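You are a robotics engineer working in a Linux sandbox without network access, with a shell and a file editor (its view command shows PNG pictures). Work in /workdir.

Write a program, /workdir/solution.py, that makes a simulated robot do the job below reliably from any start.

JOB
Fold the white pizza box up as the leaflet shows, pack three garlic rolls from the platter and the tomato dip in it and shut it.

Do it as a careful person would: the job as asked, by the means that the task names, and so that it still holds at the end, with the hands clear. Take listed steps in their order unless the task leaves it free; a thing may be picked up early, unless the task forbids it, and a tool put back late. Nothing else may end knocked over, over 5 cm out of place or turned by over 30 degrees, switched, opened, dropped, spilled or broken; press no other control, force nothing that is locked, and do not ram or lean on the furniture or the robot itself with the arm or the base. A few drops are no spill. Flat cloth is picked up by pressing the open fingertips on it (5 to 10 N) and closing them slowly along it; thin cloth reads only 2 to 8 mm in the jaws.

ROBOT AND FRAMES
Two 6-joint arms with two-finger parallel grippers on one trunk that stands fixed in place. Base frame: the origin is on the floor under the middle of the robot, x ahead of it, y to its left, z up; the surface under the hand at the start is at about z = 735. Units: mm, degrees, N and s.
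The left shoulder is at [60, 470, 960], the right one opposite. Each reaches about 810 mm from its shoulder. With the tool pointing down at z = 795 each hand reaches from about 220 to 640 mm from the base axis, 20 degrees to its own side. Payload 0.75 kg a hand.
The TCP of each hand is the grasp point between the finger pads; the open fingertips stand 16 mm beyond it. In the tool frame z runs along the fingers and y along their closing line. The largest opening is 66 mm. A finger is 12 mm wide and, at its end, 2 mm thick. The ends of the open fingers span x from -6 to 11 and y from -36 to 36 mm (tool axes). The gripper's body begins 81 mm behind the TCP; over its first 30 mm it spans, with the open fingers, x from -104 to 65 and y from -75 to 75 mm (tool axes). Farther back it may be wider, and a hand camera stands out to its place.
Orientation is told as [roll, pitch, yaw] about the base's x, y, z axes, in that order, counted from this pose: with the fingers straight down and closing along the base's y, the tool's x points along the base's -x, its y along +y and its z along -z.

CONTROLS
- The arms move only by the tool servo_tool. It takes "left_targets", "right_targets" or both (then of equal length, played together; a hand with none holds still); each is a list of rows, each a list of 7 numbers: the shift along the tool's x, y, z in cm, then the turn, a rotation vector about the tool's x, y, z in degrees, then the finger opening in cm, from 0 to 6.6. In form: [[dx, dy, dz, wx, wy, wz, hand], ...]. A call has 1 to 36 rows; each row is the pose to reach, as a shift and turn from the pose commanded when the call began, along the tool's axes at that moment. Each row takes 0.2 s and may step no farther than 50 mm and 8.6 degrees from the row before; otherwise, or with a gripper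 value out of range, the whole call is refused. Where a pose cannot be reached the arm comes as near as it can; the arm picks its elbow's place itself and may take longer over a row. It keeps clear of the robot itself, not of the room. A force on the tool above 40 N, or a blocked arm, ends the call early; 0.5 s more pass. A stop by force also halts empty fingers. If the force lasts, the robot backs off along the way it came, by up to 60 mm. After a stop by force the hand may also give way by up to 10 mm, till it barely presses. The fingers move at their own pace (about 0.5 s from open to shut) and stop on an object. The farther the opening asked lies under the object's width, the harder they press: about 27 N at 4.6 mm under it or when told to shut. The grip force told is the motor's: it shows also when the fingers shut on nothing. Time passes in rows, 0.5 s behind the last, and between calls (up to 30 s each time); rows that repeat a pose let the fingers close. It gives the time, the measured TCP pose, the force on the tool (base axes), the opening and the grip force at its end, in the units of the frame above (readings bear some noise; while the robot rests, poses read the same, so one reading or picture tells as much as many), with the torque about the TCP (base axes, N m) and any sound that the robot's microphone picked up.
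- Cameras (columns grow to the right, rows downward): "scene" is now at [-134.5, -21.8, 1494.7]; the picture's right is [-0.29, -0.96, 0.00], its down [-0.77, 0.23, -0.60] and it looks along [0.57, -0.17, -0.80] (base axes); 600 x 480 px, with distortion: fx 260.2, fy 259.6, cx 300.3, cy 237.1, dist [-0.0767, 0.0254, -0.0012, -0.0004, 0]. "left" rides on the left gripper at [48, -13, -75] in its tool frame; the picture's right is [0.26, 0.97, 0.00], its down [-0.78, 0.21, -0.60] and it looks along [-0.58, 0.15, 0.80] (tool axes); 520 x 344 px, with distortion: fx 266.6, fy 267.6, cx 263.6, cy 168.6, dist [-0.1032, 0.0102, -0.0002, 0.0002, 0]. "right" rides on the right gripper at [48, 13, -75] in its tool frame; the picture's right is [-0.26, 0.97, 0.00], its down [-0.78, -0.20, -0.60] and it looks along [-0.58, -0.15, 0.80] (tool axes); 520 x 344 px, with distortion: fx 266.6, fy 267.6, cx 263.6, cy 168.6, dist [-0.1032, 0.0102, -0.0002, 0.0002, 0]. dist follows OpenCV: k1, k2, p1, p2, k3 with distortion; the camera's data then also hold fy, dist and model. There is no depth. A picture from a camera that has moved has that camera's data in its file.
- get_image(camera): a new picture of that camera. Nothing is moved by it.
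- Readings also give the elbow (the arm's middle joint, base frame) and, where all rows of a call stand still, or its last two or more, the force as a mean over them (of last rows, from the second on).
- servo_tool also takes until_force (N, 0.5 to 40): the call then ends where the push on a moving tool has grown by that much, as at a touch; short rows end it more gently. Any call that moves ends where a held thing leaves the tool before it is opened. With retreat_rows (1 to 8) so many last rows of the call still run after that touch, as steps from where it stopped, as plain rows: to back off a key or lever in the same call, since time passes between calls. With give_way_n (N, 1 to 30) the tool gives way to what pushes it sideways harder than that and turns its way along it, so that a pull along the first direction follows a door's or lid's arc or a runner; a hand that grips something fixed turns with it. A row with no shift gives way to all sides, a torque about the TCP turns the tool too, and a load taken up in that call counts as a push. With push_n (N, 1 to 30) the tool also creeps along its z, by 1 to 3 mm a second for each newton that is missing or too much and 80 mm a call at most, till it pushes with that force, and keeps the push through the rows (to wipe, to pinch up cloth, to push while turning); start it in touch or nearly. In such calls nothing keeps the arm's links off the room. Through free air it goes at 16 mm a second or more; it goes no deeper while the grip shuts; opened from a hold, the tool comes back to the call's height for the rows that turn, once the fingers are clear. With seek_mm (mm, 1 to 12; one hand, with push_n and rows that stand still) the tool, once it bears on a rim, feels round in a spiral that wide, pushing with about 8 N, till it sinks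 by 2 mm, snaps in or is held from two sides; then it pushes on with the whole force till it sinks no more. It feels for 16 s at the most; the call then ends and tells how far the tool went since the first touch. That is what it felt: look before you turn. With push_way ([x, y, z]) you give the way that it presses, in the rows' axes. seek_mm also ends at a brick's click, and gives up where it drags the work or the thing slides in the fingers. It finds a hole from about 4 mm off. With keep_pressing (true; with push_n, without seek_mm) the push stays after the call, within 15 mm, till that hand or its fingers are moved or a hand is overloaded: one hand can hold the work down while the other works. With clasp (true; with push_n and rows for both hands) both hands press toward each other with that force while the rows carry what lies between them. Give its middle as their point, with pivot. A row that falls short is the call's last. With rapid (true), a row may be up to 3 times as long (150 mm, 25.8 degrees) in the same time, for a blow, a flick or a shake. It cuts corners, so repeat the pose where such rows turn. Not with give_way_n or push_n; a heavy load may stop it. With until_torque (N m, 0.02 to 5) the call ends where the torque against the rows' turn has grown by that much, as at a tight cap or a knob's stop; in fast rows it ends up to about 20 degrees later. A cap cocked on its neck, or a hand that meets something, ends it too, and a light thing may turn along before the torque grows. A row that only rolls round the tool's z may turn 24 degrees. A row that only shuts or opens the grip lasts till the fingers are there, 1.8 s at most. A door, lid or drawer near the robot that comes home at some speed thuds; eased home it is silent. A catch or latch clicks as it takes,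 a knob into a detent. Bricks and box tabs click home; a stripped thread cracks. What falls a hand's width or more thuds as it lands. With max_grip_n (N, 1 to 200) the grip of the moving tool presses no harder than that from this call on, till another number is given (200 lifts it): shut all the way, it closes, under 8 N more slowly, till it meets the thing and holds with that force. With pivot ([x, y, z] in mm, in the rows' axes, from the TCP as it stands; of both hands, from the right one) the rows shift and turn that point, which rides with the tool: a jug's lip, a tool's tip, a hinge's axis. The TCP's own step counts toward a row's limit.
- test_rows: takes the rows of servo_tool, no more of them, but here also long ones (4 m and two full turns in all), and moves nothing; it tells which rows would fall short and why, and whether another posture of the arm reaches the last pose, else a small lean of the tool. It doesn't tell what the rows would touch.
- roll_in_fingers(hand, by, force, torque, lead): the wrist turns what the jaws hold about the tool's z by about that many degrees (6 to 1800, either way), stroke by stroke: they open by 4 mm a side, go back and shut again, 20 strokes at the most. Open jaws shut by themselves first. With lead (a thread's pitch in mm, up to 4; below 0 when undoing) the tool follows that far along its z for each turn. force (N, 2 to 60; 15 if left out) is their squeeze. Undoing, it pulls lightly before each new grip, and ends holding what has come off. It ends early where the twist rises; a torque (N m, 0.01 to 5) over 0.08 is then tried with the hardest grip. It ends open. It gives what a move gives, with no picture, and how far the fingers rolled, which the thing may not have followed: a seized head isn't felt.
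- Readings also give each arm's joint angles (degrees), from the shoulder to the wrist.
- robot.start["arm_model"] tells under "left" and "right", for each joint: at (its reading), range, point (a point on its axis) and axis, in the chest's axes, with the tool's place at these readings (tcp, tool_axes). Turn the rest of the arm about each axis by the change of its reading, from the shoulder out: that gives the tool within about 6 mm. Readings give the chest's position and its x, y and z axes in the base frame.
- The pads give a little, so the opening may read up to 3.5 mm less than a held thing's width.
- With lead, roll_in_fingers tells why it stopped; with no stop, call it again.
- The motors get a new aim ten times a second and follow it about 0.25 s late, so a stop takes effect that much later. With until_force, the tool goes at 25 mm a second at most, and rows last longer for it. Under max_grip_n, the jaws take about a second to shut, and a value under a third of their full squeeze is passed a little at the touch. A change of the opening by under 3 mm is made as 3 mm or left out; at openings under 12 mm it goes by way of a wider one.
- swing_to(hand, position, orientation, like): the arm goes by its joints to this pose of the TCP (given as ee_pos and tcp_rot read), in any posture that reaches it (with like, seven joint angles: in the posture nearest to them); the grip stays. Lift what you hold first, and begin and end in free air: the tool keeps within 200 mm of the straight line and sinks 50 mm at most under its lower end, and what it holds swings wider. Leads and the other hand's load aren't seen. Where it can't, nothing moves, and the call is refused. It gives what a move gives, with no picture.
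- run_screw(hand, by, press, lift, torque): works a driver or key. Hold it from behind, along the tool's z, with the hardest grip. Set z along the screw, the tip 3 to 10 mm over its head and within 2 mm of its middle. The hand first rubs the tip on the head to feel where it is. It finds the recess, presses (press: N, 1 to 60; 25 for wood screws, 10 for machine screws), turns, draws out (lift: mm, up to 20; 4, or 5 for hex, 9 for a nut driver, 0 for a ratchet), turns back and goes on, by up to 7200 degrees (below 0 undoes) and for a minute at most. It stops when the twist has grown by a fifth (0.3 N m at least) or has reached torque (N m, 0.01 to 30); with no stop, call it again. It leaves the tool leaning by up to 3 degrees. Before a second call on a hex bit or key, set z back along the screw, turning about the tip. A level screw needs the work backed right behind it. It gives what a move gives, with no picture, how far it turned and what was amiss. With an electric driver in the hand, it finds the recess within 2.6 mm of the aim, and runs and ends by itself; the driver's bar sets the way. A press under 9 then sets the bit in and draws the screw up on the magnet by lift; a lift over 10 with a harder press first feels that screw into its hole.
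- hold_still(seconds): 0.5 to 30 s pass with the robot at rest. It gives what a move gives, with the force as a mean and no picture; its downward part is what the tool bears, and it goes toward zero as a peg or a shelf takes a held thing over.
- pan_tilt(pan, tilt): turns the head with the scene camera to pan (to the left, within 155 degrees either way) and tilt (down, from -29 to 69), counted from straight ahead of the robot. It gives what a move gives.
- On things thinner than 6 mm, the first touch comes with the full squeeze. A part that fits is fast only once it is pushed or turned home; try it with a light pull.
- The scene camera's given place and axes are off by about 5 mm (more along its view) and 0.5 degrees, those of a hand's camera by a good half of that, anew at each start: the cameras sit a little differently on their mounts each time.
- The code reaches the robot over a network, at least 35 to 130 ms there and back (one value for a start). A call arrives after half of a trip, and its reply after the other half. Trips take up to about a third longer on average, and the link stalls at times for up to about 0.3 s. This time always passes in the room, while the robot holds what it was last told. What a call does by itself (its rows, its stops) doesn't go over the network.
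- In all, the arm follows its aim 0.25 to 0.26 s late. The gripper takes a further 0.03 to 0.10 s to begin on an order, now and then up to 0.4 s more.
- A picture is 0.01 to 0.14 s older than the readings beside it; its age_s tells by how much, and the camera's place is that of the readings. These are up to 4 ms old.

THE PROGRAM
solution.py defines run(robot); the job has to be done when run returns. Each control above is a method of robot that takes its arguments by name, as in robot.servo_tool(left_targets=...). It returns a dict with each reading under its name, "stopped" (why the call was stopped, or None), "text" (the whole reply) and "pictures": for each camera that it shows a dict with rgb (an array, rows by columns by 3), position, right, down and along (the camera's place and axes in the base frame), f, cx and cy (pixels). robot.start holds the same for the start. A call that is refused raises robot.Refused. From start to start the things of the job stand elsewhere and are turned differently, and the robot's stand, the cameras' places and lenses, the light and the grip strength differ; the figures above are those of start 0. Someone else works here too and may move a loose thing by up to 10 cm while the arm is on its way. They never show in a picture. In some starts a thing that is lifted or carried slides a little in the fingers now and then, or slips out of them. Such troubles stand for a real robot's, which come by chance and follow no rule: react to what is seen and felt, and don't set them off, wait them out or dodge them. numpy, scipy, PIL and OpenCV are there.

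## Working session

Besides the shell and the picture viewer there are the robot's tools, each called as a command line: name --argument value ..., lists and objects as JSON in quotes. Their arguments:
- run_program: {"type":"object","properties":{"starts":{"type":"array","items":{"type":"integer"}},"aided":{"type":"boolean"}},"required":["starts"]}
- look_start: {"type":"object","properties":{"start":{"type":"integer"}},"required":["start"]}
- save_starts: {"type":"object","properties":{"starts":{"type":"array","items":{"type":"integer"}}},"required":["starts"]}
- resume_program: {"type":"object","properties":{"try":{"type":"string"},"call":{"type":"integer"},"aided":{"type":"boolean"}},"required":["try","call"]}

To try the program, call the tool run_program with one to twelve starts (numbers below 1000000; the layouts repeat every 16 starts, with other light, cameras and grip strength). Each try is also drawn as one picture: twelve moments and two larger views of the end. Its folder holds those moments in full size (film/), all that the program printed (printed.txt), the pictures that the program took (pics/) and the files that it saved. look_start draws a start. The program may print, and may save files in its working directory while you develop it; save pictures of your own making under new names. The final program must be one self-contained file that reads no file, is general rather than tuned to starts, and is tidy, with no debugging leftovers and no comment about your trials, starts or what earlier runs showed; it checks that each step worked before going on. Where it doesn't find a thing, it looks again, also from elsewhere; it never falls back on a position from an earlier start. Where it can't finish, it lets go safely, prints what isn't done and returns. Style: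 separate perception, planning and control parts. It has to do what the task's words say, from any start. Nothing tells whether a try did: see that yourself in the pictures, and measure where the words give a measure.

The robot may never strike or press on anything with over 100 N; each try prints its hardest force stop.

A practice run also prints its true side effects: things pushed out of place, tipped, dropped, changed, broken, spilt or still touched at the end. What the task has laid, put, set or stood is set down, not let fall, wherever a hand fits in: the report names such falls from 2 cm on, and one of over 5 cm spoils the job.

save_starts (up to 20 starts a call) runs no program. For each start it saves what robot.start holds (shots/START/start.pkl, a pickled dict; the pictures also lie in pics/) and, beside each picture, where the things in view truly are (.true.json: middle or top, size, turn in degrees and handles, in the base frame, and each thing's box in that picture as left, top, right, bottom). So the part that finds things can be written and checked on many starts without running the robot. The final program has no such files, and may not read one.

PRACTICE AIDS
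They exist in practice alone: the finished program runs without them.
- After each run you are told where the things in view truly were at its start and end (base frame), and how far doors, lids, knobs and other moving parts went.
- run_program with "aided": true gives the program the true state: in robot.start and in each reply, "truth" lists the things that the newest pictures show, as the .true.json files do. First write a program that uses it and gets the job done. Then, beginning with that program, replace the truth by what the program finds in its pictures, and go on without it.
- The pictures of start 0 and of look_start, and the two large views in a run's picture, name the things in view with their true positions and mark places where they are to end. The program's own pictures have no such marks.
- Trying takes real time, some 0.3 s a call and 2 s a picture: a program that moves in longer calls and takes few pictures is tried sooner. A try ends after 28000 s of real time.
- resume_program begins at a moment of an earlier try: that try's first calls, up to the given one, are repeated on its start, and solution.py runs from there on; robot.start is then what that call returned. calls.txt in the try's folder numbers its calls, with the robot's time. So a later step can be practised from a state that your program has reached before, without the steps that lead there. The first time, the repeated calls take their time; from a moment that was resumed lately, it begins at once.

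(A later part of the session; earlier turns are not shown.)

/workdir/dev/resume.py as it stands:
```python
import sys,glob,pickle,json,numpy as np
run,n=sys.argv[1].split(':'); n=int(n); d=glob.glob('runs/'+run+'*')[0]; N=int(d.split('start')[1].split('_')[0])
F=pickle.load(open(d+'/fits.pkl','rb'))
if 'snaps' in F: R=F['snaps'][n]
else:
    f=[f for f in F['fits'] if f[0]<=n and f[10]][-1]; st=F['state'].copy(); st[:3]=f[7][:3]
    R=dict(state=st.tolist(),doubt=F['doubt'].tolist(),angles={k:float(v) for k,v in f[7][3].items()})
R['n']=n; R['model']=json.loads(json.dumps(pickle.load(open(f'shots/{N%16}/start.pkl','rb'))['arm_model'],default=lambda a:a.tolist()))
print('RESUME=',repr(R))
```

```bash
        self.move(left, [astride_flap_crease(box, 24, flap, push=max(flap - 50, 0) / 20)
                         for flap in np.linspace(box.angles["flap"], 113, 13)[1:]], step=6, swing=4, hold=1, max_grip_n=200)
        self.note("flap")
        for ajar in (18, 12):
            self.move(left, [astride_flap_crease(box, ajar, 113, push=3)], step=6, hold=1)
            self.note("tuck")
        rear = left.goal.tip(-1)
        self.move(left, [Pose.at_tip(rear, leaning(box, lean), opening, -1, -UP * 2) for lean, opening in ((16, 54), (6, 58))], step=6, swing=4)
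        self.note("open")
        self.move(left, [on_shut_lid(box, 16, 2), on_shut_lid(box, 8, 3)], step=6, swing=4, until_force=14)
        self.note("press")
        if not self.motion.stopped:
            self.move(left, [on_shut_lid(box, 0, 8)], step=4, hold=10)
        self.note("press")
        self.rise(left, 100, WIDE)
        self.insist(right, [stop.but(UP * 20 - ahead * 30), stop.but(UP * 130 - ahead * 90)], step=20)
        self.park(right)

    def shut(self):
        for _ in range(3):
            self.lower_lid()
            self.tuck_flap()
            self.tracker.expect(self.box.but({"back": 89, "lid": 91, "flap": 89}), 4, 2)
            self.locate(20, {"lid": 4, "back": 3}, -40, -10)
            if self.box.angles["back"] + self.box.angles["lid"] > 174:
                return
        raise Failed("the lid would not stay shut")


class Packer(Folder):
    """The packing."""

    def inventory(self):
        """From above the box: the food in it, in its frame, and the food elsewhere within reach."""
        arm = self.right
        self.insist(arm, [over_slot(self.box, (20, 0, 150), 14, 150, WIDE)], hold=1, swing=8, max_grip_n=200)
        if not self.tracker.look("right", reach=18):
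            self.park(arm)
            self.carry(PACK_BENCH)
            self.park(self.left)
        self.note("over box", arm=arm)
        view, box = self.tracker.view("scene"), self.box
        inside = {food: [box.local(place) for place in find_food(view, food, box.world((0, 0, 0)), 66, CARD)] for food in (ROLL, DIP)}
        return inside, {food: self.loose(view, food, vec(500, -250), 330) for food in (ROLL, DIP)}

    def loose(self, view, food, centre, reach):
        """The food of a kind that a view shows outside the box and within the right arm's reach."""
        def outside(place):
            x, y, _ = self.box.local(place)
            return (abs(x) > 95 or not -150 < y < 95) and 200 < np.linalg.norm((place - SHOULDER["right"])[:2]) < 760 and place[0] > 215
        return [place for place in find_food(view, food, centre, reach) if outside(place)]

    def sweep(self, food):
        """Search the table with the right hand's camera."""
        for x, y in ((420, -250), (600, -250), (580, -430), (380, -430), (560, -60)):
            point = vec(x, y, TABLE)
            way = point - SHOULDER["right"]
            self.insist(self.right, [watching(point, np.degrees(np.arctan2(way[1], way[0])), 230, -10)], hold=1, swing=8)
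            found = self.loose(self.tracker.view("right"), food, point, 180)
            if found:
                return found
        raise Failed(f"no further {food.name} was found")

    def pick(self, food, place):
        """Close in on a piece of food, picture by picture, and take it gently. Gives where it stood, or None."""
        arm = self.right
        self.move(arm, [over_food(place, 170, WIDE)], swing=8)
        height = 110
        for _ in range(5):
            self.move(arm, [over_food(place, height, WIDE)], hold=1)
            view = self.tracker.view("right")
            found = self.loose(view, food, place, 130)
            if not found:
                if height == 110:
                    return None
                height = 110
                continue
            nearest = min(found, key=lambda other: np.linalg.norm(other - place))
            ground = ground_under(view, nearest)
            pixel = view.project(nearest + UP * food.height)
            nearest = view.at_height(pixel, TABLE + ground + food.height)[0] - UP * food.height
            moved, place = np.linalg.norm(nearest - place), nearest
            self.note("food %s moved %.0f" % (place.round(), moved), arm=arm)
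            if height < 110 and moved < 14:
                break
            height = 45 if moved < 40 else 110
        else:
            return None
        self.settle(arm, over_food(place, 30, WIDE), 1.5, 2)
        self.move(arm, [over_food(place, 0, WIDE)], step=10, hold=1)
        self.move(arm, [over_food(place, 0, 0)], hold=6, max_grip_n=3)
        self.note("grip", arm=arm)
        if 30 < arm.reading.opening < 54 and self.move(arm, [over_food(place, 72, 0)], step=18, carrying=True):
            return place
        self.insist(arm, [arm.goal.but(opening=WIDE)], hold=2)
        return None

    def put(self, slot, pitch):
        """Set the food that the right hand holds down in the box."""
        arm = self.right
        if self.move(arm, [over_slot(self.box, slot, pitch, 76, 0)], step=22, hold=1, carrying=True) and arm.reading.opening > 25:
            seen = self.tracker.look("right", reach=18) or self.tracker.find()
            self.note("over slot", arm=arm)
            box = self.box
            if seen:
                self.settle(arm, over_slot(box, slot, pitch, 60, 0), 1.5, 2)
            self.move(arm, [over_slot(box, slot, pitch, -1, 0)], step=8, hold=1, carrying=True)
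            self.note("down", arm=arm)
        released = arm.goal.but(UP, max(arm.reading.opening, 40) + 8)
        self.insist(arm, [released] * 3 + [released.but(UP * 60), released.but(UP * 100, WIDE)], step=15)
        self.tracker.expect(None, 4, 2)

    def pack(self):
        self.park(self.left)
        missed = []
        for _ in range(12):
            inside, outside = self.inventory()
            self.note("inside %s outside %s" % ([np.round(p[:2]).tolist() for f in inside for p in inside[f]], [len(outside[f]) for f in outside]))
            food = ROLL if len(inside[ROLL]) < 3 else None if inside[DIP] else DIP
            if food is None:
                self.park(self.right)
                return
            places = [place for place in outside[food] if all(np.linalg.norm(place - other) > 20 for other in missed)] or self.sweep(food)
            guess = max(places[:3 - len(inside[ROLL])] or places[:1], key=lambda place: place[0])
            place = self.pick(food, guess)
            if place is None:
                missed.append(guess)
                self.rise(self.right, 90)
            else:
                pitch = pitch_for(place)
                self.put(free_slot(inside[ROLL] + inside[DIP]), max(pitch - 16, min(pitch + 8, 12)))
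        raise Failed("the food could not all be packed")


# ----------------------------------------------------------------------------------------------
# The job
# ----------------------------------------------------------------------------------------------

def steps_of(worker, start):
    return [("find the blank", lambda: worker.survey(start)),
            ("slide it within reach", lambda: worker.slide(TRAY_BENCH)),
            ("fold the sides up", worker.fold_sides),
            ("fold the ears in", worker.fold_ears),
            ("fold the front wall and lock the inner wall", worker.fold_front),
            ("crease the wings and the flap", lambda: (worker.carry(LID_BENCH), worker.fold_wings_and_flap())),
            ("raise the back wall and the lid", lambda: (worker.carry(SHUT_BENCH), worker.raise_back())),
            ("pack the rolls and the dip", lambda: (worker.carry(PACK_BENCH), worker.pack())),
            ("shut the lid", lambda: (worker.carry(SHUT_BENCH), worker.shut()))]


def run(robot):
    worker = Packer(robot, robot.start)
    steps = steps_of(worker, robot.start)
    for index, (_, step) in enumerate(steps):
        try:
            step()
        except (Failed, robot.Refused) as problem:
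            worker.let_go()
            print(f"Stopped: {problem}. Not done: {'; '.join(name for name, _ in steps[index:])}.")
            return
    print("The box is folded, packed and shut.")
E
python3 - <<'E'
s=open('/workdir/dev/harness.py').read()
s=s.replace("class Dev(Folder):","class Dev(Packer):").replace("Folder.__init__(s,s.R,st)","Packer.__init__(s,s.R,st)").replace("aid=True; only=None","aid=False; only=None")
s=s.replace("""                if k in t.fresh and abs(v-b.angles[k])>4 and s.aid and not s.dry: s.tracker.angles[k]=v; line+=' FIX '+ABBR[k]
""","""                pass
""")
a=s.index("            s.new=False; f=s.fits[-1]"); b=s.index("        else:\n            A=t.axes.T")
s=s[:a]+"""            s.new=False; f=s.fits[-1]; line+=' fit %d %.2f%s d(%.0f,%.0f,%.0f)'%(f[8],f[9],'' if f[10] else ' REJECTED',b.x-t.x,b.y-t.y,b.yaw-t.yaw)
            for k,v in t.angles.items():
                if k in t.fresh and abs(v-b.angles[k])>6: line+=' !%s=%.0f'%(ABBR[k],b.angles[k])
"""+s[b:]
s=s.replace("        if s.dry: s.tracker.look=lambda *a,**k: True\n","        if s.dry: s.tracker.look=lambda *a,**k: True; s.tracker.find=lambda *a,**k: True\n")
s+='''ONLY=[[],[],['far side','near side','far front ear'],[k for k in PANELS if 'side' in k or k.endswith(' ear') or k=='inner'],['front','top','inner','far side','near side','far front ear','near front ear'],['flap','far wing','near wing'],['back','lid','flap'],['back'],['back','lid','flap','far wing','near wing']]
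def do_steps(D,first=0,last=9):
    for i,(name,step) in list(enumerate(steps_of(D,D.start)))[first:last]:
        D.only=ONLY[i]; say('## %d %s n=%d t=%.0f'%(i,name,D.R.n,D.R.time))
        try: step()
        except (Failed,D.R.Refused) as e:
            D.only=None; D.let_go(); D.note('FAILED %s: %s'%(name,e)); return
    D.only=None; D.R.get_image(camera='scene'); D.note('DONE')
'''
open('/workdir/dev/harness.py','w').write(s)
E
cat > dev/all.py <<'E'
@guarded
def run(D): do_steps(D)
E
cat > dev/dryall.py <<'E'
@guarded
def run(D):
    D.tracker.expect(Box(D.R.truth.x,D.R.truth.y,D.R.truth.yaw)); D.tracker.expect=(lambda f: lambda box=None,*a: f(box if box is None or box.yaw!=22 else None,*a))(D.tracker.expect)
    roll=D.roll_inner_wall; D.roll_inner_wall=lambda: roll() or True
    def pack():
        D.park(D.left)
        for p,slot in zip(((272,-372),(727,-327),(660,-182),(362,-215)),SLOTS):
            D.inventory(); p=vec(*p,747); D.move(D.right,[over_food(p,h,WIDE) for h in(170,0,72)]); pitch=pitch_for(p); D.move(D.right,[over_slot(D.box,slot,max(pitch - 16, min(pitch + 8, 12)),h,0) for h in(76,0,100)])
        try: D.loose=lambda *a:[]; D.sweep(ROLL)
        except Failed: pass
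        D.park(D.right)
    D.pack=pack
    do_steps(D); print([l for l in LOG if l[:2]=='##' or 'FAIL' in l],file=sys.stderr)
E
sh mk.sh 4 dryall 2>&1 | grep -v table
```

```text
  !! 17 [('stroke', 1311), ('pressing', 1299)] {'left platform': 10}
  !! 18 [('stroke', 1317), ('pressing', 1299)] {'left platform': 15}
  !! 28 [('stroke', 1311), ('pressing', 1299)] {'left platform': 1}
  !! 29 [('lift', 1305), ('pressing', 1299)] {'left platform': 7}
  !! 78 [('stand_up', 1382), ('press_down', 1166)] {'hands': 14}
  !! 93 [('stand_up', 1385), ('press_over', 1356)] {'left platform': 14}
  !! 132 [('fold_ears', 1428), ('turn_ear', 1413)] {'hands': 13}
  !! 223 [('stroke', 1311), ('pressing', 1299)] {'left platform': 13}
  !! 268 [('stand_up', 1385), ('press_over', 1356)] {'left platform': 13}
['## 0 find the blank n=0 t=0', '## 1 slide it within reach n=5 t=0', '## 2 fold the sides up n=12 t=0', '## 3 fold the ears in n=104 t=0', '## 4 fold the front wall and lock the inner wall n=150 t=0', '## 5 crease the wings and the flap n=200 t=0', '## 6 raise the back wall and the lid n=310 t=0', '## 7 pack the rolls and the dip n=332 t=0', '## 8 shut the lid n=367 t=0']
dry ok 387 calls
```

```bash
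cd /workdir && wc -l src/*.py dev/harness.py && cat mk.sh
```

```text
   85 src/a_geom.py
   86 src/b_model.py
  320 src/c_vision.py
   54 src/c_wares.py
  122 src/e_track.py
  251 src/f_plan.py
  210 src/g_arm.py
  593 src/h_job.py
   87 dev/harness.py
 1808 total
# sh mk.sh START|RUN:CALL|- xN : solution.py = src + harness + experiment, then a dry run
s=$1; shift; cat src/*.py dev/harness.py $(for x in "$@"; do echo dev/$x.py; done) > solution.py
case $s in *:*) python3 dev/resume.py $s >> solution.py;; esac
[ "$s" = "-" ] || python3 dev/dry2.py $s
```

```bash
cd /workdir && cat src/h_job.py
```

```text
# ----------------------------------------------------------------------------------------------
# Control: the hands' skills
# ----------------------------------------------------------------------------------------------

class Failed(Exception):
    """A step could not be done."""


class Hands:
    """What all steps share: moving, holding down, looking, and bringing the box to a bench."""

    def __init__(self, robot, start):
        self.motion = Motion(robot, start)
        self.left, self.right = (self.motion.arms[name] for name in HANDS)
        self.tracker = Tracker(robot, self.motion.arms)
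        self.play, self.move, self.insist, self.settle = self.motion.play, self.motion.move, self.motion.insist, self.motion.settle

    @property
    def box(self):
        return self.tracker.box

    def note(self, *words, **more):
        pass

    def rise(self, arm, height, opening=None):
        pose = arm.goal
        eased = [pose.but(force=pose.force / 2), pose.but(force=(0, 0, 0))] * bool(pose.force.any())
        self.insist(arm, [*eased, pose.but(UP * 8, force=(0, 0, 0)), pose.but(UP * height, opening, (0, 0, 0))], step=25)
        self.tracker.expect(None, 4 * len(eased), len(eased))

    def park(self, arm):
        self.insist(arm, [PARKED[arm.name]])

    def press_down(self, arm, pose, force):
        """Hold the work down at `pose`, coming from above."""
        self.move(arm, [pose.but(UP * 90), pose.but(UP * 20)], max_grip_n=200)
        arm.anchor()
        self.move(arm, [pose, pose.but(force=-UP * force / 2)], step=10, hold=1)
        self.move(arm, [arm.pose.but(opening=pose.opening, force=-UP * force)])
        self.tracker.expect(None, 3, 1)
        self.note("hold", arm=arm)

    def inspect(self, arm, pose, creases=None, reach=0):
        self.insist(arm, [pose], hold=1, swing=8)
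        seen = self.tracker.look(arm.name, creases, reach)
        self.note("inspect")
        return seen

    def locate(self, y=20.0, creases=None, heading=0.0, pitch=-15.0):
        """Look down on the box with the left hand's camera; failing that from elsewhere, and after a search of the table."""
        for attempt, (turned, height) in enumerate(((0, 150), (-30, 190), (0, 170), (-45, 210))):
            box = self.box
            if attempt == 2:
                self.park(self.left)
                self.tracker.find()
                self.note("find")
                box = self.box
            if self.inspect(self.left, watching(box.world((0, y, 0)), box.yaw + heading + turned, height, pitch), creases, 24 + 12 * attempt):
                return
            self.tracker.expect(None, 10, 3)
        raise Failed("the box is not seen where and as it should be")

    def survey(self, start):
        """Find the blank, and learn each arm's errors from two views of it."""
        for name in HANDS:
            self.tracker.see_fingers(name, start["pictures"][name])
        self.tracker.expect(Box(*TRAY_BENCH[:2], 22))
        if not self.tracker.find(start["pictures"]["scene"]):
            self.play(**{name: [PARKED[name]] for name in HANDS})
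            if not self.tracker.find():
                raise Failed("the blank was not found")
        self.note("scene")
        for heading, height in ((-50, 190), (-5, 130)):
            if not self.inspect(self.left, watching(self.box.world((0, 70, 0)), self.box.yaw / 2 + heading, height), reach=24):
                self.tracker.expect(None, 10, 3)
                self.locate(70, heading=heading - self.box.yaw / 2)
        self.park(self.left)
        for heading, height in ((20, 170), (65, 110)):
            pose = watching(self.box.world((0, -220, 0)), heading, height, 5)
            if not self.inspect(self.right, pose, reach=24) and self.tracker.find():
                self.inspect(self.right, pose, reach=24)

    def slide(self, bench):
        """Slide the flat blank over the table, one hand pressed on its floor and one on its lid."""
        def poses(at, height=0.0, press=0.0, pull=0.0):
            hands = {}
            for name, on in (("left", on_floor), ("right", on_lid)):
                way = on(goal).place - on(box).place
                hands[name] = on(at, height).but(force=pull * way / max(np.linalg.norm(way), 10) - UP * press)
            return hands

        def together(*stages, **options):
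            return self.play(**{name: [stage[name] for stage in stages] for name in HANDS}, **options)

        for _ in range(5):
            box, goal = self.box, Box(*bench)
            if is_at(box, bench):
                break
            together(poses(box, 100), poses(box, 20))
            self.left.anchor()
            self.right.anchor()
            together(poses(box), poses(box, 0, 16), step=10, hold=1)
            count = max(a.steps_to(b, 7, 2.5) for a, b in zip(poses(box).values(), poses(goal).values()))
            together(*(poses(at, 0, 16, 5) for at in [box, *between(box, goal, count)]), hold=1)
            self.note("dragged")
            self.note("dragged", arm=self.right)
            self.play(**{arm.name: [arm.goal.but(UP * height, force=(0, 0, 0)) for height in (0, 100)] for arm in (self.left, self.right)})
            self.tracker.expect(goal, 15, 6)
            self.park(self.right)
            self.locate(40, heading=-40)
        self.park(self.right)
        if not is_at(self.box, bench, 30):
            raise Failed("the blank could not be slid within reach")

    def carry(self, bench):
        """Take the tray by its near side wall and draw it to a bench."""
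        arm = self.left
        for _ in range(4):
            self.locate(-20, pitch=-10)
            box = self.box
            if is_at(box, bench, 16):
                return
            goal = Box(*bench, box.angles)
            self.move(arm, [astride_side(box, 46, 110), astride_side(box, 46, 50)], swing=8)
            self.settle(arm, astride_side(box, 46, 42), 2.0, 1)
            self.move(arm, [astride_side(box, opening) for opening in (46, 20, 0)], step=14, hold=3, max_grip_n=200)
            self.note("pinch")
            way = [box, *between(box, goal, astride_side(box, 0).steps_to(astride_side(goal, 0), 16, 4))]
            if not self.move(arm, [astride_side(at, 0, 6) for at in way] + [astride_side(goal, 0, -2)], hold=1, carrying=True):
                goal = min(way, key=lambda at: np.linalg.norm(astride_side(at, 0).place - arm.pose.place))
            self.note("carried")
            self.insist(arm, [astride_side(goal, *row) for row in ((20, 0), (46, 0), (46, 50), (WIDE, 110))], step=20)
            self.tracker.expect(goal, 8, 3)
        raise Failed("the box could not be brought within reach")

    def let_go(self):
        for arm in (self.left, self.right):
            self.move(arm, [arm.goal.but(opening=WIDE, force=(0, 0, 0))], hold=2)
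            self.rise(arm, max(TABLE + 200 - arm.goal.tip()[2], 10))


class Folder(Hands):
    """The folds. A crease springs back by a good third, so each is bent well past where it is to stay."""

    def stroke(self, name):
        """Bend a crease further with one hand: one fingertip holds the parent down, the other takes the free edge."""
        arm, angle = self.left, self.box.angles[name]
        crease = Crease(self.box, name)
        reach = crease.length * cos_sin(angle)[0] + CARD / 2 * cos_sin(angle)[1]
        inset = 6.0 if name == "inner" else min(WIDE - reach - 5, 12)
        wide = min(WIDE, reach + inset + 9)
        level = -np.degrees(CARD / wide) if angle < 12 else 0.0
        low = crease.length * cos_sin(angle)[1] + 12
        self.move(arm, [crease.pose(inset, level, wide, low + 4)], step=15)
        self.settle(arm, crease.pose(inset, level, wide, low), 2.0, 1)
        arm.anchor()
        press = 23.0
        self.move(arm, [crease.pose(inset, level, wide, height, -UP * force)
                        for height, force in ((16, 0), (6, 0), (0, 0), (0, 7), (0, press))], step=8, hold=1)
        self.note("down", crease, inset)
        crease.stand_at(arm.pose.tip(crease.inner), inset)

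        def hold(lean, opening, squeeze=0.0, pull=2.0, share=1.0):
            force = -UP * press * share - crease.out * pull
            return crease.pose(inset, lean, opening, 0, force).but(opening=max(opening - squeeze, 0))

        def pressing(poses, **options):
            nonlocal press
            went = self.move(arm, poses, **options)
            press = float(np.clip(press + 0.7 * (28 - np.linalg.norm(arm.force)), 14, 32)) if went else 20.0
            return went

        def lift(leans, swing):
            for lean in leans:
                went = pressing([hold(lean, arm.reading.opening, 14)], swing=swing)
                self.note("lean %d p%d" % (lean, press), crease, inset)
                if not went or arm.grip < 3:
                    break
            return lean

        pressing([hold(level, reach + inset, 14, 0)], hold=4, max_grip_n=9 if angle < 3 else 13)
        self.note("squeeze", crease, inset)
        if name == "inner":
            pressing([hold(level + 2, arm.reading.opening, 14)], swing=1, hold=1, max_grip_n=12)
            lean = lift(np.linspace(0, 36 - angle, 4)[1:], 1.8)
        elif angle < 3:
            pressing([hold(level + 2, arm.reading.opening, 14)], swing=1, hold=1, max_grip_n=15)
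            lean = lift((12, 20, 28), 1.5)
        else:
            lean = lift((16,) if name == "flap" and angle > 24 else (18, 36, 54), 3)
        reached = angle + lean + 3
        if name == "flap" and angle > 24:
            pressing([hold(lean, opening) for opening in np.linspace(arm.reading.opening, inset + 3, 8)[1:]], hold=2, max_grip_n=200)
            self.note("close", crease, inset)
            reached = 100
        easing = zip(np.linspace(arm.reading.opening, WIDE, 7), np.linspace(0.8, 0.4, 7))
        self.insist(arm, [hold(lean, opening, pull=0, share=share) for opening, share in easing], step=20)
        self.insist(arm, [hold(0, WIDE, pull=0, share=0.3), crease.pose(inset, 0, WIDE, 25), crease.pose(inset, 0, WIDE, 70)], step=20)
        self.tracker.expect(self.box.but({name: max(angle, set_after(reached))}), 8, 2)

    def ease_up(self, name, goal):
        """Work a flat panel up, stroke by stroke, till it stays at `goal` or more."""
        for _ in range(7):
            if self.box.angles[name] >= goal:
                self.rise(self.left, 40)
                return
            crease = Crease(self.box, name)
            if np.linalg.norm(self.left.goal.tip() - crease.pose(6, 0, WIDE, 70).tip()) > 25:
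                self.move(self.left, [crease.pose(6, 0, WIDE, 110), crease.pose(6, 0, WIDE, 60)], hold=1, swing=8)
                self.tracker.look("left")
                self.note("hover " + name)
            self.stroke(name)
            seen = self.tracker.look("left", {name: 12}, 20)
            self.note("set")
            if not seen:
                self.rise(self.left, 50)
                self.locate(0.7 * PANELS[name].hinge[1], {name: 15}, -50, -5)
        raise Failed(f"the {name} would not bend")

    def press_over(self, name):
        """Push a side wall or a wing that has been eased up right over, so that it springs back to upright."""
        arm, box = self.left, self.box
        start, strength = box.angles[name], 1.0 if "side" in name else 0.4
        first = outside_of(box, name, start, gap=9)
        self.move(arm, [first.but(UP * (TABLE + 100 - first.tip()[2])), first.but(UP * 25)], swing=8)
        self.settle(arm, first, 2.0, 1)
        self.move(arm, [outside_of(box, name, angle, 5) for angle in np.linspace(start, 140, 15)], step=8, swing=4)
        self.note("push")
        for angle, force in ((152, 15), (161, 21), (165, 24), (168, 26), (171, 28)):
            went = self.move(arm, [outside_of(box, name, angle, force * strength)], step=6, hold=1)
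            self.note("press")
            if not went or np.linalg.norm(arm.force) > max(22 * strength, 12):
                break
        self.move(arm, [arm.goal] * 10)
        self.note("dwell")
        back = [outside_of(box, name, angle, force * strength) for angle, force in ((158, 15), (145, 6), (130, 3), (115, 2), (100, 1), (88, 0))]
        clear = outside_of(box, name, 88, gap=6)
        self.insist(arm, [*back, clear, clear.but(UP * 70)], step=12)
        ears = {ear: -42 for ear, panel in PANELS.items() if panel.parent == name}
        self.tracker.expect(box.but({name: 92 if ears else 96, **ears}), 4, 1.5)

    def stand_up(self, names, eased, hold_at, view):
        """Fold two side walls or two wings upright."""
        for _ in range(3):
            for name in names:
                if self.box.angles[name] < eased - 6:
                    self.ease_up(name, eased)
            todo = [name for name in names[::-1] if self.box.angles[name] < 86]
            if not todo:
                return
            self.locate(hold_at / 2, None, *view)
            self.press_down(self.right, from_behind(self.box, hold_at), 25)
            self.tracker.look("left")
            for name in todo:
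                self.press_over(name)
                ears = {ear: 10 for ear, panel in PANELS.items() if panel.parent == name}
                self.locate(hold_at / 2, {name: 25, **ears}, *view)
            self.rise(self.right, 110)
            self.park(self.right)
        if min(self.box.angles[name] for name in names) < 82:
            raise Failed(f"the {names[0]} and the {names[1]} would not stay up")

    def fold_sides(self):
        self.stand_up(("near side", "far side"), 38, -50, (-50, -5))

    def fold_wings_and_flap(self):
        self.stand_up(("near wing", "far wing"), 27, -283, (-70, 10))
        self.ease_up("flap", 44)

    def turn_ear(self, name):
        """Take an ear between the fingers, turn it well past square, and on the way back set its side wall upright."""
        arm, box = self.left, self.box
        side, start = PANELS[name].parent, box.angles[name]
        stand = box.angles[side] - 4

        def at(*values, **more):
            return astride_ear(box, name, *values, **more)

        self.move(arm, [at(start, 46, 90, stand), at(start, 46, 45, stand)], swing=8)
        self.settle(arm, at(start, 46, 38, stand), 2.0, 1)
        self.move(arm, [at(start, 46, 0, stand), at(start, 25), at(start, 4)], step=12, hold=2, max_grip_n=200)
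        self.note("fork")
        self.move(arm, [at(angle, 4, lead=angle / 20) for angle in np.linspace(start, 166, 29)[1:]], swing=8.2, hold=6)
        self.note("ear")
        self.move(arm, [at(angle, 4, lead=(angle - 90) / 9) for angle in np.linspace(159, 90, 11)]
                  + [at(90, 0)] * 3 + [at(90, 0, stand=angle) for angle in (89, 93, 96, 96)], swing=8.2)
        self.note("square")
        self.insist(arm, [at(90, 26, stand=94)] * 2 + [at(88, 26, 50, 90), at(88, WIDE, 70)], swing=8.2)
        self.tracker.expect(box.but({name: 86, side: 89}), 4, 2)

    def fold_ears(self):
        """The inner wall is eased first: once the ears are in, the hand has no room to start it."""
< truncated lines 295-303 >
...                 break
            if self.box.angles[name] < 70:
                raise Failed(f"the {name} would not stay in")
        self.rise(self.right, 90)

    def scoop_front(self):
        arm = self.left
        entry, over, back = scoop_path(self.box)
        self.move(arm, [entry[0].but(UP * 70), entry[0].but(UP * 12)])
        self.settle(arm, entry[0], 1.5, 2)
        for pose in entry[1:] + over:
            self.move(arm, [pose], step=6, swing=4)
            self.note("scoop")
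        self.insist(arm, back, step=14)
        self.rise(arm, 50)
        self.tracker.expect(self.box.but({"front": 50, "top": 47, "inner": self.box.angles["inner"] + 4}), 2, 1)

    def roll_inner_wall(self):
        """Roll the inner wall over and pinch it home. Gives whether both of its tabs were heard to click."""
        arm, box, heard = self.left, self.box, self.motion.clicks
        path = roll_path(box)
        self.move(arm, [path[0].but(UP * 50), path[0].but(UP * 12)])
        self.settle(arm, path[0], 2.0, 2)
        for pose in path[1:]:
            self.move(arm, [pose], step=8, swing=4, max_grip_n=200)
            self.note("roll")
        for thickness, opening in ((26, 26), (21, 19), (16, 10), (11, 0), (10, 0)):
            self.move(arm, [astride_front(box, thickness, opening)], hold=3)
            self.note("shut")
        for lean in (6, 12, 18, 0):
            if self.motion.clicks < heard + 2:
                self.move(arm, [Pose.at_tip(astride_front(box, arm.reading.opening, 0, 0, lean / 4).tip(), leaning(box, lean), 0)], hold=2, swing=2)
                self.note("rock")
        self.move(arm, [arm.goal.but(opening=30)], hold=2)
        self.rise(arm, 110, WIDE)
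        return self.motion.clicks >= heard + 2

    def fold_front(self):
        creases = {"front": 18, "top": 15, "inner": 10}
        self.locate(110, {"inner": 6}, -20, -20)
        self.press_down(self.right, from_behind(self.box, -47), 26)
        self.tracker.look("left")
        for _ in range(4):
            if self.box.angles["top"] < 25:
                self.scoop_front()
                self.locate(100, creases, -20, -20)
            elif self.roll_inner_wall():
                self.tracker.expect(self.box.but({"front": 90, "top": 88, "inner": 92}), 3, 1)
                break
            else:
                self.tracker.expect(self.box.but({"front": 52, "top": 52, "inner": 42}), 3, 1)
                self.locate(100, creases, -20, -20)
        else:
            raise Failed("the tabs of the inner wall did not click in")
        self.rise(self.right, 110)
        self.park(self.right)
        self.tracker.expect(self.box.but({name: 90 for name in PANELS if "side" in name or "front ear" in name}))

    def raise_back(self):
        """Lift the lid by its flap, get under it, and push it up till the back wall stands; it sinks back part way."""
        arm = self.right
        for _ in range(3):
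            self.press_down(self.left, on_front_wall(self.box), 22)
            if self.box.angles["back"] < 11:
                self.lift_lid()
            box, away = self.box, -self.box.axes[:, 1]

            def under(back, lid, lean, gap, force=0.0):
                return behind_lid(box, back, lid, 141, lean, gap, force, WIDE)

            first = under(12, 0, 52, 14)
            self.move(arm, [first.but(away * 50 + UP * 110), first.but(away * 50 + UP * 10), first])
            self.note("under", arm=arm)
            self.move(arm, [under(*row, 1.5) for row in ((20, 4, 52, 10), (35, 8, 53, 6), (50, 9, 55, 2), (62, 10, 58, 0),
                                                        (75, 10, 61, 0), (88, 11, 64, 0), (90, 17, 64, 0))], step=14, hold=8)
            self.note("up", arm=arm)
            down = [under(*row) for row in ((75, 10, 61, 0), (60, 9, 58, 0), (45, 5, 55, 6), (34, 0, 52, 14))]
            self.insist(arm, [*down, down[-1].but(away * 80 + UP * 20)], step=22)
            self.rise(self.left, 90, WIDE)
            self.tracker.expect(box.but({"back": 37, "flap": box.angles["flap"] - 7}), 4, 2)
            self.park(arm)
            self.locate(-90, {"back": 14, "flap": 8}, -40, -5)
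            if self.box.angles["back"] > 24:
                return
        raise Failed("the back wall would not rise")

    def lift_lid(self):
        arm = self.right
        self.move(arm, [astride_flap(self.box, 0, 46, height) for height in (120, 50)], hold=1)
        self.tracker.look("right")
        self.note("over flap", arm=arm)
        box = self.box
        self.settle(arm, astride_flap(box, 0, 46, 38), 2.0, 1)
        self.move(arm, [astride_flap(box, 0, opening) for opening in (46, 20, 0)], step=14, hold=3, max_grip_n=12)
        self.note("pinch", arm=arm)
        if self.move(arm, [astride_flap(box, raised, 0) for raised in np.linspace(0, 60, 16)], hold=3, carrying=True):
            self.note("lifted", arm=arm)
            self.move(arm, [astride_flap(box, raised, 0) for raised in np.linspace(54, 19, 8)], carrying=True)
        held = arm.goal
        self.insist(arm, [held.but(opening=30), held.but(opening=46), held.but(-held.axes[:, 2] * 50, 46)], max_grip_n=200)
        self.note("let", arm=arm)

    def lower_lid(self):
        """Push the lid over till its wings are in, and leave it to the left hand."""
        left, right, box = self.left, self.right, self.box
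        ahead = box.axes[:, 1]
        self.press_down(left, on_front_wall(box), 22)
        approach, over, low = lowering_path(box)
        self.move(right, approach, max_grip_n=200)
        self.note("behind", arm=right)
        self.move(right, over, step=12, hold=1)
        self.note("over", arm=right)
        held = left.goal.but(force=(0, 0, 0))
        self.insist(left, [held.but(force=-UP * 8), held, held.but(ahead * 40 + UP * 12), held.but(ahead * 90 + UP * 60, WIDE)], step=20)
        self.move(right, [low], step=8, hold=1)
        self.note("low", arm=right)
        flap = box.angles["flap"]
        above = astride_flap_crease(box, 29, flap, gap=6)
        self.move(left, [above.but(UP * 70 + ahead * 30), above.but(UP * 30)])
        self.settle(left, above.but(UP * 20), 1.5, 1)
        self.move(left, [above, astride_flap_crease(box, 24, flap, gap=4)], step=8, hold=1)
        self.note("astride")

    def tuck_flap(self):
        """With the right hand as a stop behind the box, fold the flap in behind the front wall and press the lid flush."""
        left, right, box = self.left, self.right, self.box
        ahead, stop = box.axes[:, 1], behind_back_wall(box)
        self.move(right, [right.goal.but(UP * 12 - ahead * 10, force=(0, 0, 0)), stop.but(UP * 35 - ahead * 20), stop.but(-ahead * 12)], step=14)
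        self.settle(right, stop, 1.0, 1)
        self.note("stop", arm=right)
        self.move(left, [astride_flap_crease(box, 24, flap, push=max(flap - 50, 0) / 20)
                         for flap in np.linspace(box.angles["flap"], 113, 13)[1:]], step=6, swing=4, hold=1, max_grip_n=200)
        self.note("flap")
        for ajar in (18, 12):
            self.move(left, [astride_flap_crease(box, ajar, 113, push=3)], step=6, hold=1)
            self.note("tuck")
        rear = left.goal.tip(-1)
        self.move(left, [Pose.at_tip(rear, leaning(box, lean), opening, -1, -UP * 2) for lean, opening in ((16, 54), (6, 58))], step=6, swing=4)
        self.note("open")
        self.move(left, [on_shut_lid(box, 16, 2), on_shut_lid(box, 8, 3)], step=6, swing=4, until_force=14)
        self.note("press")
        if not self.motion.stopped:
            self.move(left, [on_shut_lid(box, 0, 8)], step=4, hold=10)
        self.note("press")
        self.rise(left, 100, WIDE)
        self.insist(right, [stop.but(UP * 20 - ahead * 30), stop.but(UP * 130 - ahead * 90)], step=20)
        self.park(right)

    def shut(self):
        for _ in range(3):
            self.lower_lid()
            self.tuck_flap()
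            self.tracker.expect(self.box.but({"back": 89, "lid": 91, "flap": 89}), 4, 2)
            self.locate(20, {"lid": 4, "back": 3}, -40, -10)
            if self.box.angles["back"] + self.box.angles["lid"] > 174:
                return
        raise Failed("the lid would not stay shut")


class Packer(Folder):
    """The packing."""

    def inventory(self):
        """From above the box: the food in it, in its frame, and the food elsewhere within reach."""
        arm = self.right
        self.insist(arm, [over_slot(self.box, (20, 0, 150), 14, 150, WIDE)], hold=1, swing=8, max_grip_n=200)
        if not self.tracker.look("right", reach=18):
            self.park(arm)
            self.carry(PACK_BENCH)
            self.park(self.left)
        self.note("over box", arm=arm)
        view, box = self.tracker.view("scene"), self.box
        inside = {food: [box.local(place) for place in find_food(view, food, box.world((0, 0, 0)), 66, CARD)] for food in (ROLL, DIP)}
        return inside, {food: self.loose(view, food, vec(500, -250), 330) for food in (ROLL, DIP)}

    def loose(self, view, food, centre, reach):
        """The food of a kind that a view shows outside the box and within the right arm's reach."""
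        def outside(place):
            x, y, _ = self.box.local(place)
            return (abs(x) > 95 or not -150 < y < 95) and 200 < np.linalg.norm((place - SHOULDER["right"])[:2]) < 760 and place[0] > 215
        return [place for place in find_food(view, food, centre, reach) if outside(place)]

    def sweep(self, food):
        """Search the table with the right hand's camera."""
        for x, y in ((420, -250), (600, -250), (580, -430), (380, -430), (560, -60)):
            point = vec(x, y, TABLE)
            way = point - SHOULDER["right"]
            self.insist(self.right, [watching(point, np.degrees(np.arctan2(way[1], way[0])), 230, -10)], hold=1, swing=8)
            found = self.loose(self.tracker.view("right"), food, point, 180)
            if found:
                return found
        raise Failed(f"no further {food.name} was found")

    def pick(self, food, place):
        """Close in on a piece of food, picture by picture, and take it gently. Gives where it stood, or None."""
        arm = self.right
        self.move(arm, [over_food(place, 170, WIDE)], swing=8)
        height = 110
        for _ in range(5):
            self.move(arm, [over_food(place, height, WIDE)], hold=1)
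            view = self.tracker.view("right")
            found = self.loose(view, food, place, 130)
            if not found:
                if height == 110:
                    return None
                height = 110
                continue
            nearest = min(found, key=lambda other: np.linalg.norm(other - place))
            ground = ground_under(view, nearest)
            pixel = view.project(nearest + UP * food.height)
            nearest = view.at_height(pixel, TABLE + ground + food.height)[0] - UP * food.height
            moved, place = np.linalg.norm(nearest - place), nearest
            self.note("food %s moved %.0f" % (place.round(), moved), arm=arm)
            if height < 110 and moved < 14:
                break
            height = 45 if moved < 40 else 110
        else:
            return None
        self.settle(arm, over_food(place, 30, WIDE), 1.5, 2)
        self.move(arm, [over_food(place, 0, WIDE)], step=10, hold=1)
        self.move(arm, [over_food(place, 0, 0)], hold=6, max_grip_n=3)
        self.note("grip", arm=arm)
        if 30 < arm.reading.opening < 54 and self.move(arm, [over_food(place, 72, 0)], step=18, carrying=True):
            return place
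        self.insist(arm, [arm.goal.but(opening=WIDE)], hold=2)
        return None

    def put(self, slot, pitch):
        """Set the food that the right hand holds down in the box."""
        arm = self.right
        if self.move(arm, [over_slot(self.box, slot, pitch, 76, 0)], step=22, hold=1, carrying=True) and arm.reading.opening > 25:
            seen = self.tracker.look("right", reach=18) or self.tracker.find()
            self.note("over slot", arm=arm)
            box = self.box
            if seen:
                self.settle(arm, over_slot(box, slot, pitch, 60, 0), 1.5, 2)
            self.move(arm, [over_slot(box, slot, pitch, -1, 0)], step=8, hold=1, carrying=True)
            self.note("down", arm=arm)
        released = arm.goal.but(UP, max(arm.reading.opening, 40) + 8)
        self.insist(arm, [released] * 3 + [released.but(UP * 60), released.but(UP * 100, WIDE)], step=15)
        self.tracker.expect(None, 4, 2)

    def pack(self):
        self.park(self.left)
        missed = []
        for _ in range(12):
            inside, outside = self.inventory()
            self.note("inside %s outside %s" % ([np.round(p[:2]).tolist() for f in inside for p in inside[f]], [len(outside[f]) for f in outside]))
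            food = ROLL if len(inside[ROLL]) < 3 else None if inside[DIP] else DIP
            if food is None:
                self.park(self.right)
                return
            places = [place for place in outside[food] if all(np.linalg.norm(place - other) > 20 for other in missed)] or self.sweep(food)
            guess = max(places[:3 - len(inside[ROLL])] or places[:1], key=lambda place: place[0])
            place = self.pick(food, guess)
            if place is None:
                missed.append(guess)
                self.rise(self.right, 90)
            else:
                pitch = pitch_for(place)
                self.put(free_slot(inside[ROLL] + inside[DIP]), max(pitch - 16, min(pitch + 8, 12)))
        raise Failed("the food could not all be packed")


# ----------------------------------------------------------------------------------------------
# The job
# ----------------------------------------------------------------------------------------------

def steps_of(worker, start):
    return [("find the blank", lambda: worker.survey(start)),
            ("slide it within reach", lambda: worker.slide(TRAY_BENCH)),
            ("fold the sides up", worker.fold_sides),
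            ("fold the ears in", worker.fold_ears),
            ("fold the front wall and lock the inner wall", worker.fold_front),
            ("crease the wings and the flap", lambda: (worker.carry(LID_BENCH), worker.fold_wings_and_flap())),
            ("raise the back wall and the lid", lambda: (worker.carry(SHUT_BENCH), worker.raise_back())),
            ("pack the rolls and the dip", lambda: (worker.carry(PACK_BENCH), worker.pack())),
            ("shut the lid", lambda: (worker.carry(SHUT_BENCH), worker.shut()))]


def run(robot):
    worker = Packer(robot, robot.start)
    steps = steps_of(worker, robot.start)
    for index, (_, step) in enumerate(steps):
        try:
            step()
        except (Failed, robot.Refused) as problem:
            worker.let_go()
            print(f"Stopped: {problem}. Not done: {'; '.join(name for name, _ in steps[index:])}.")
            return
    print("The box is folded, packed and shut.")
```

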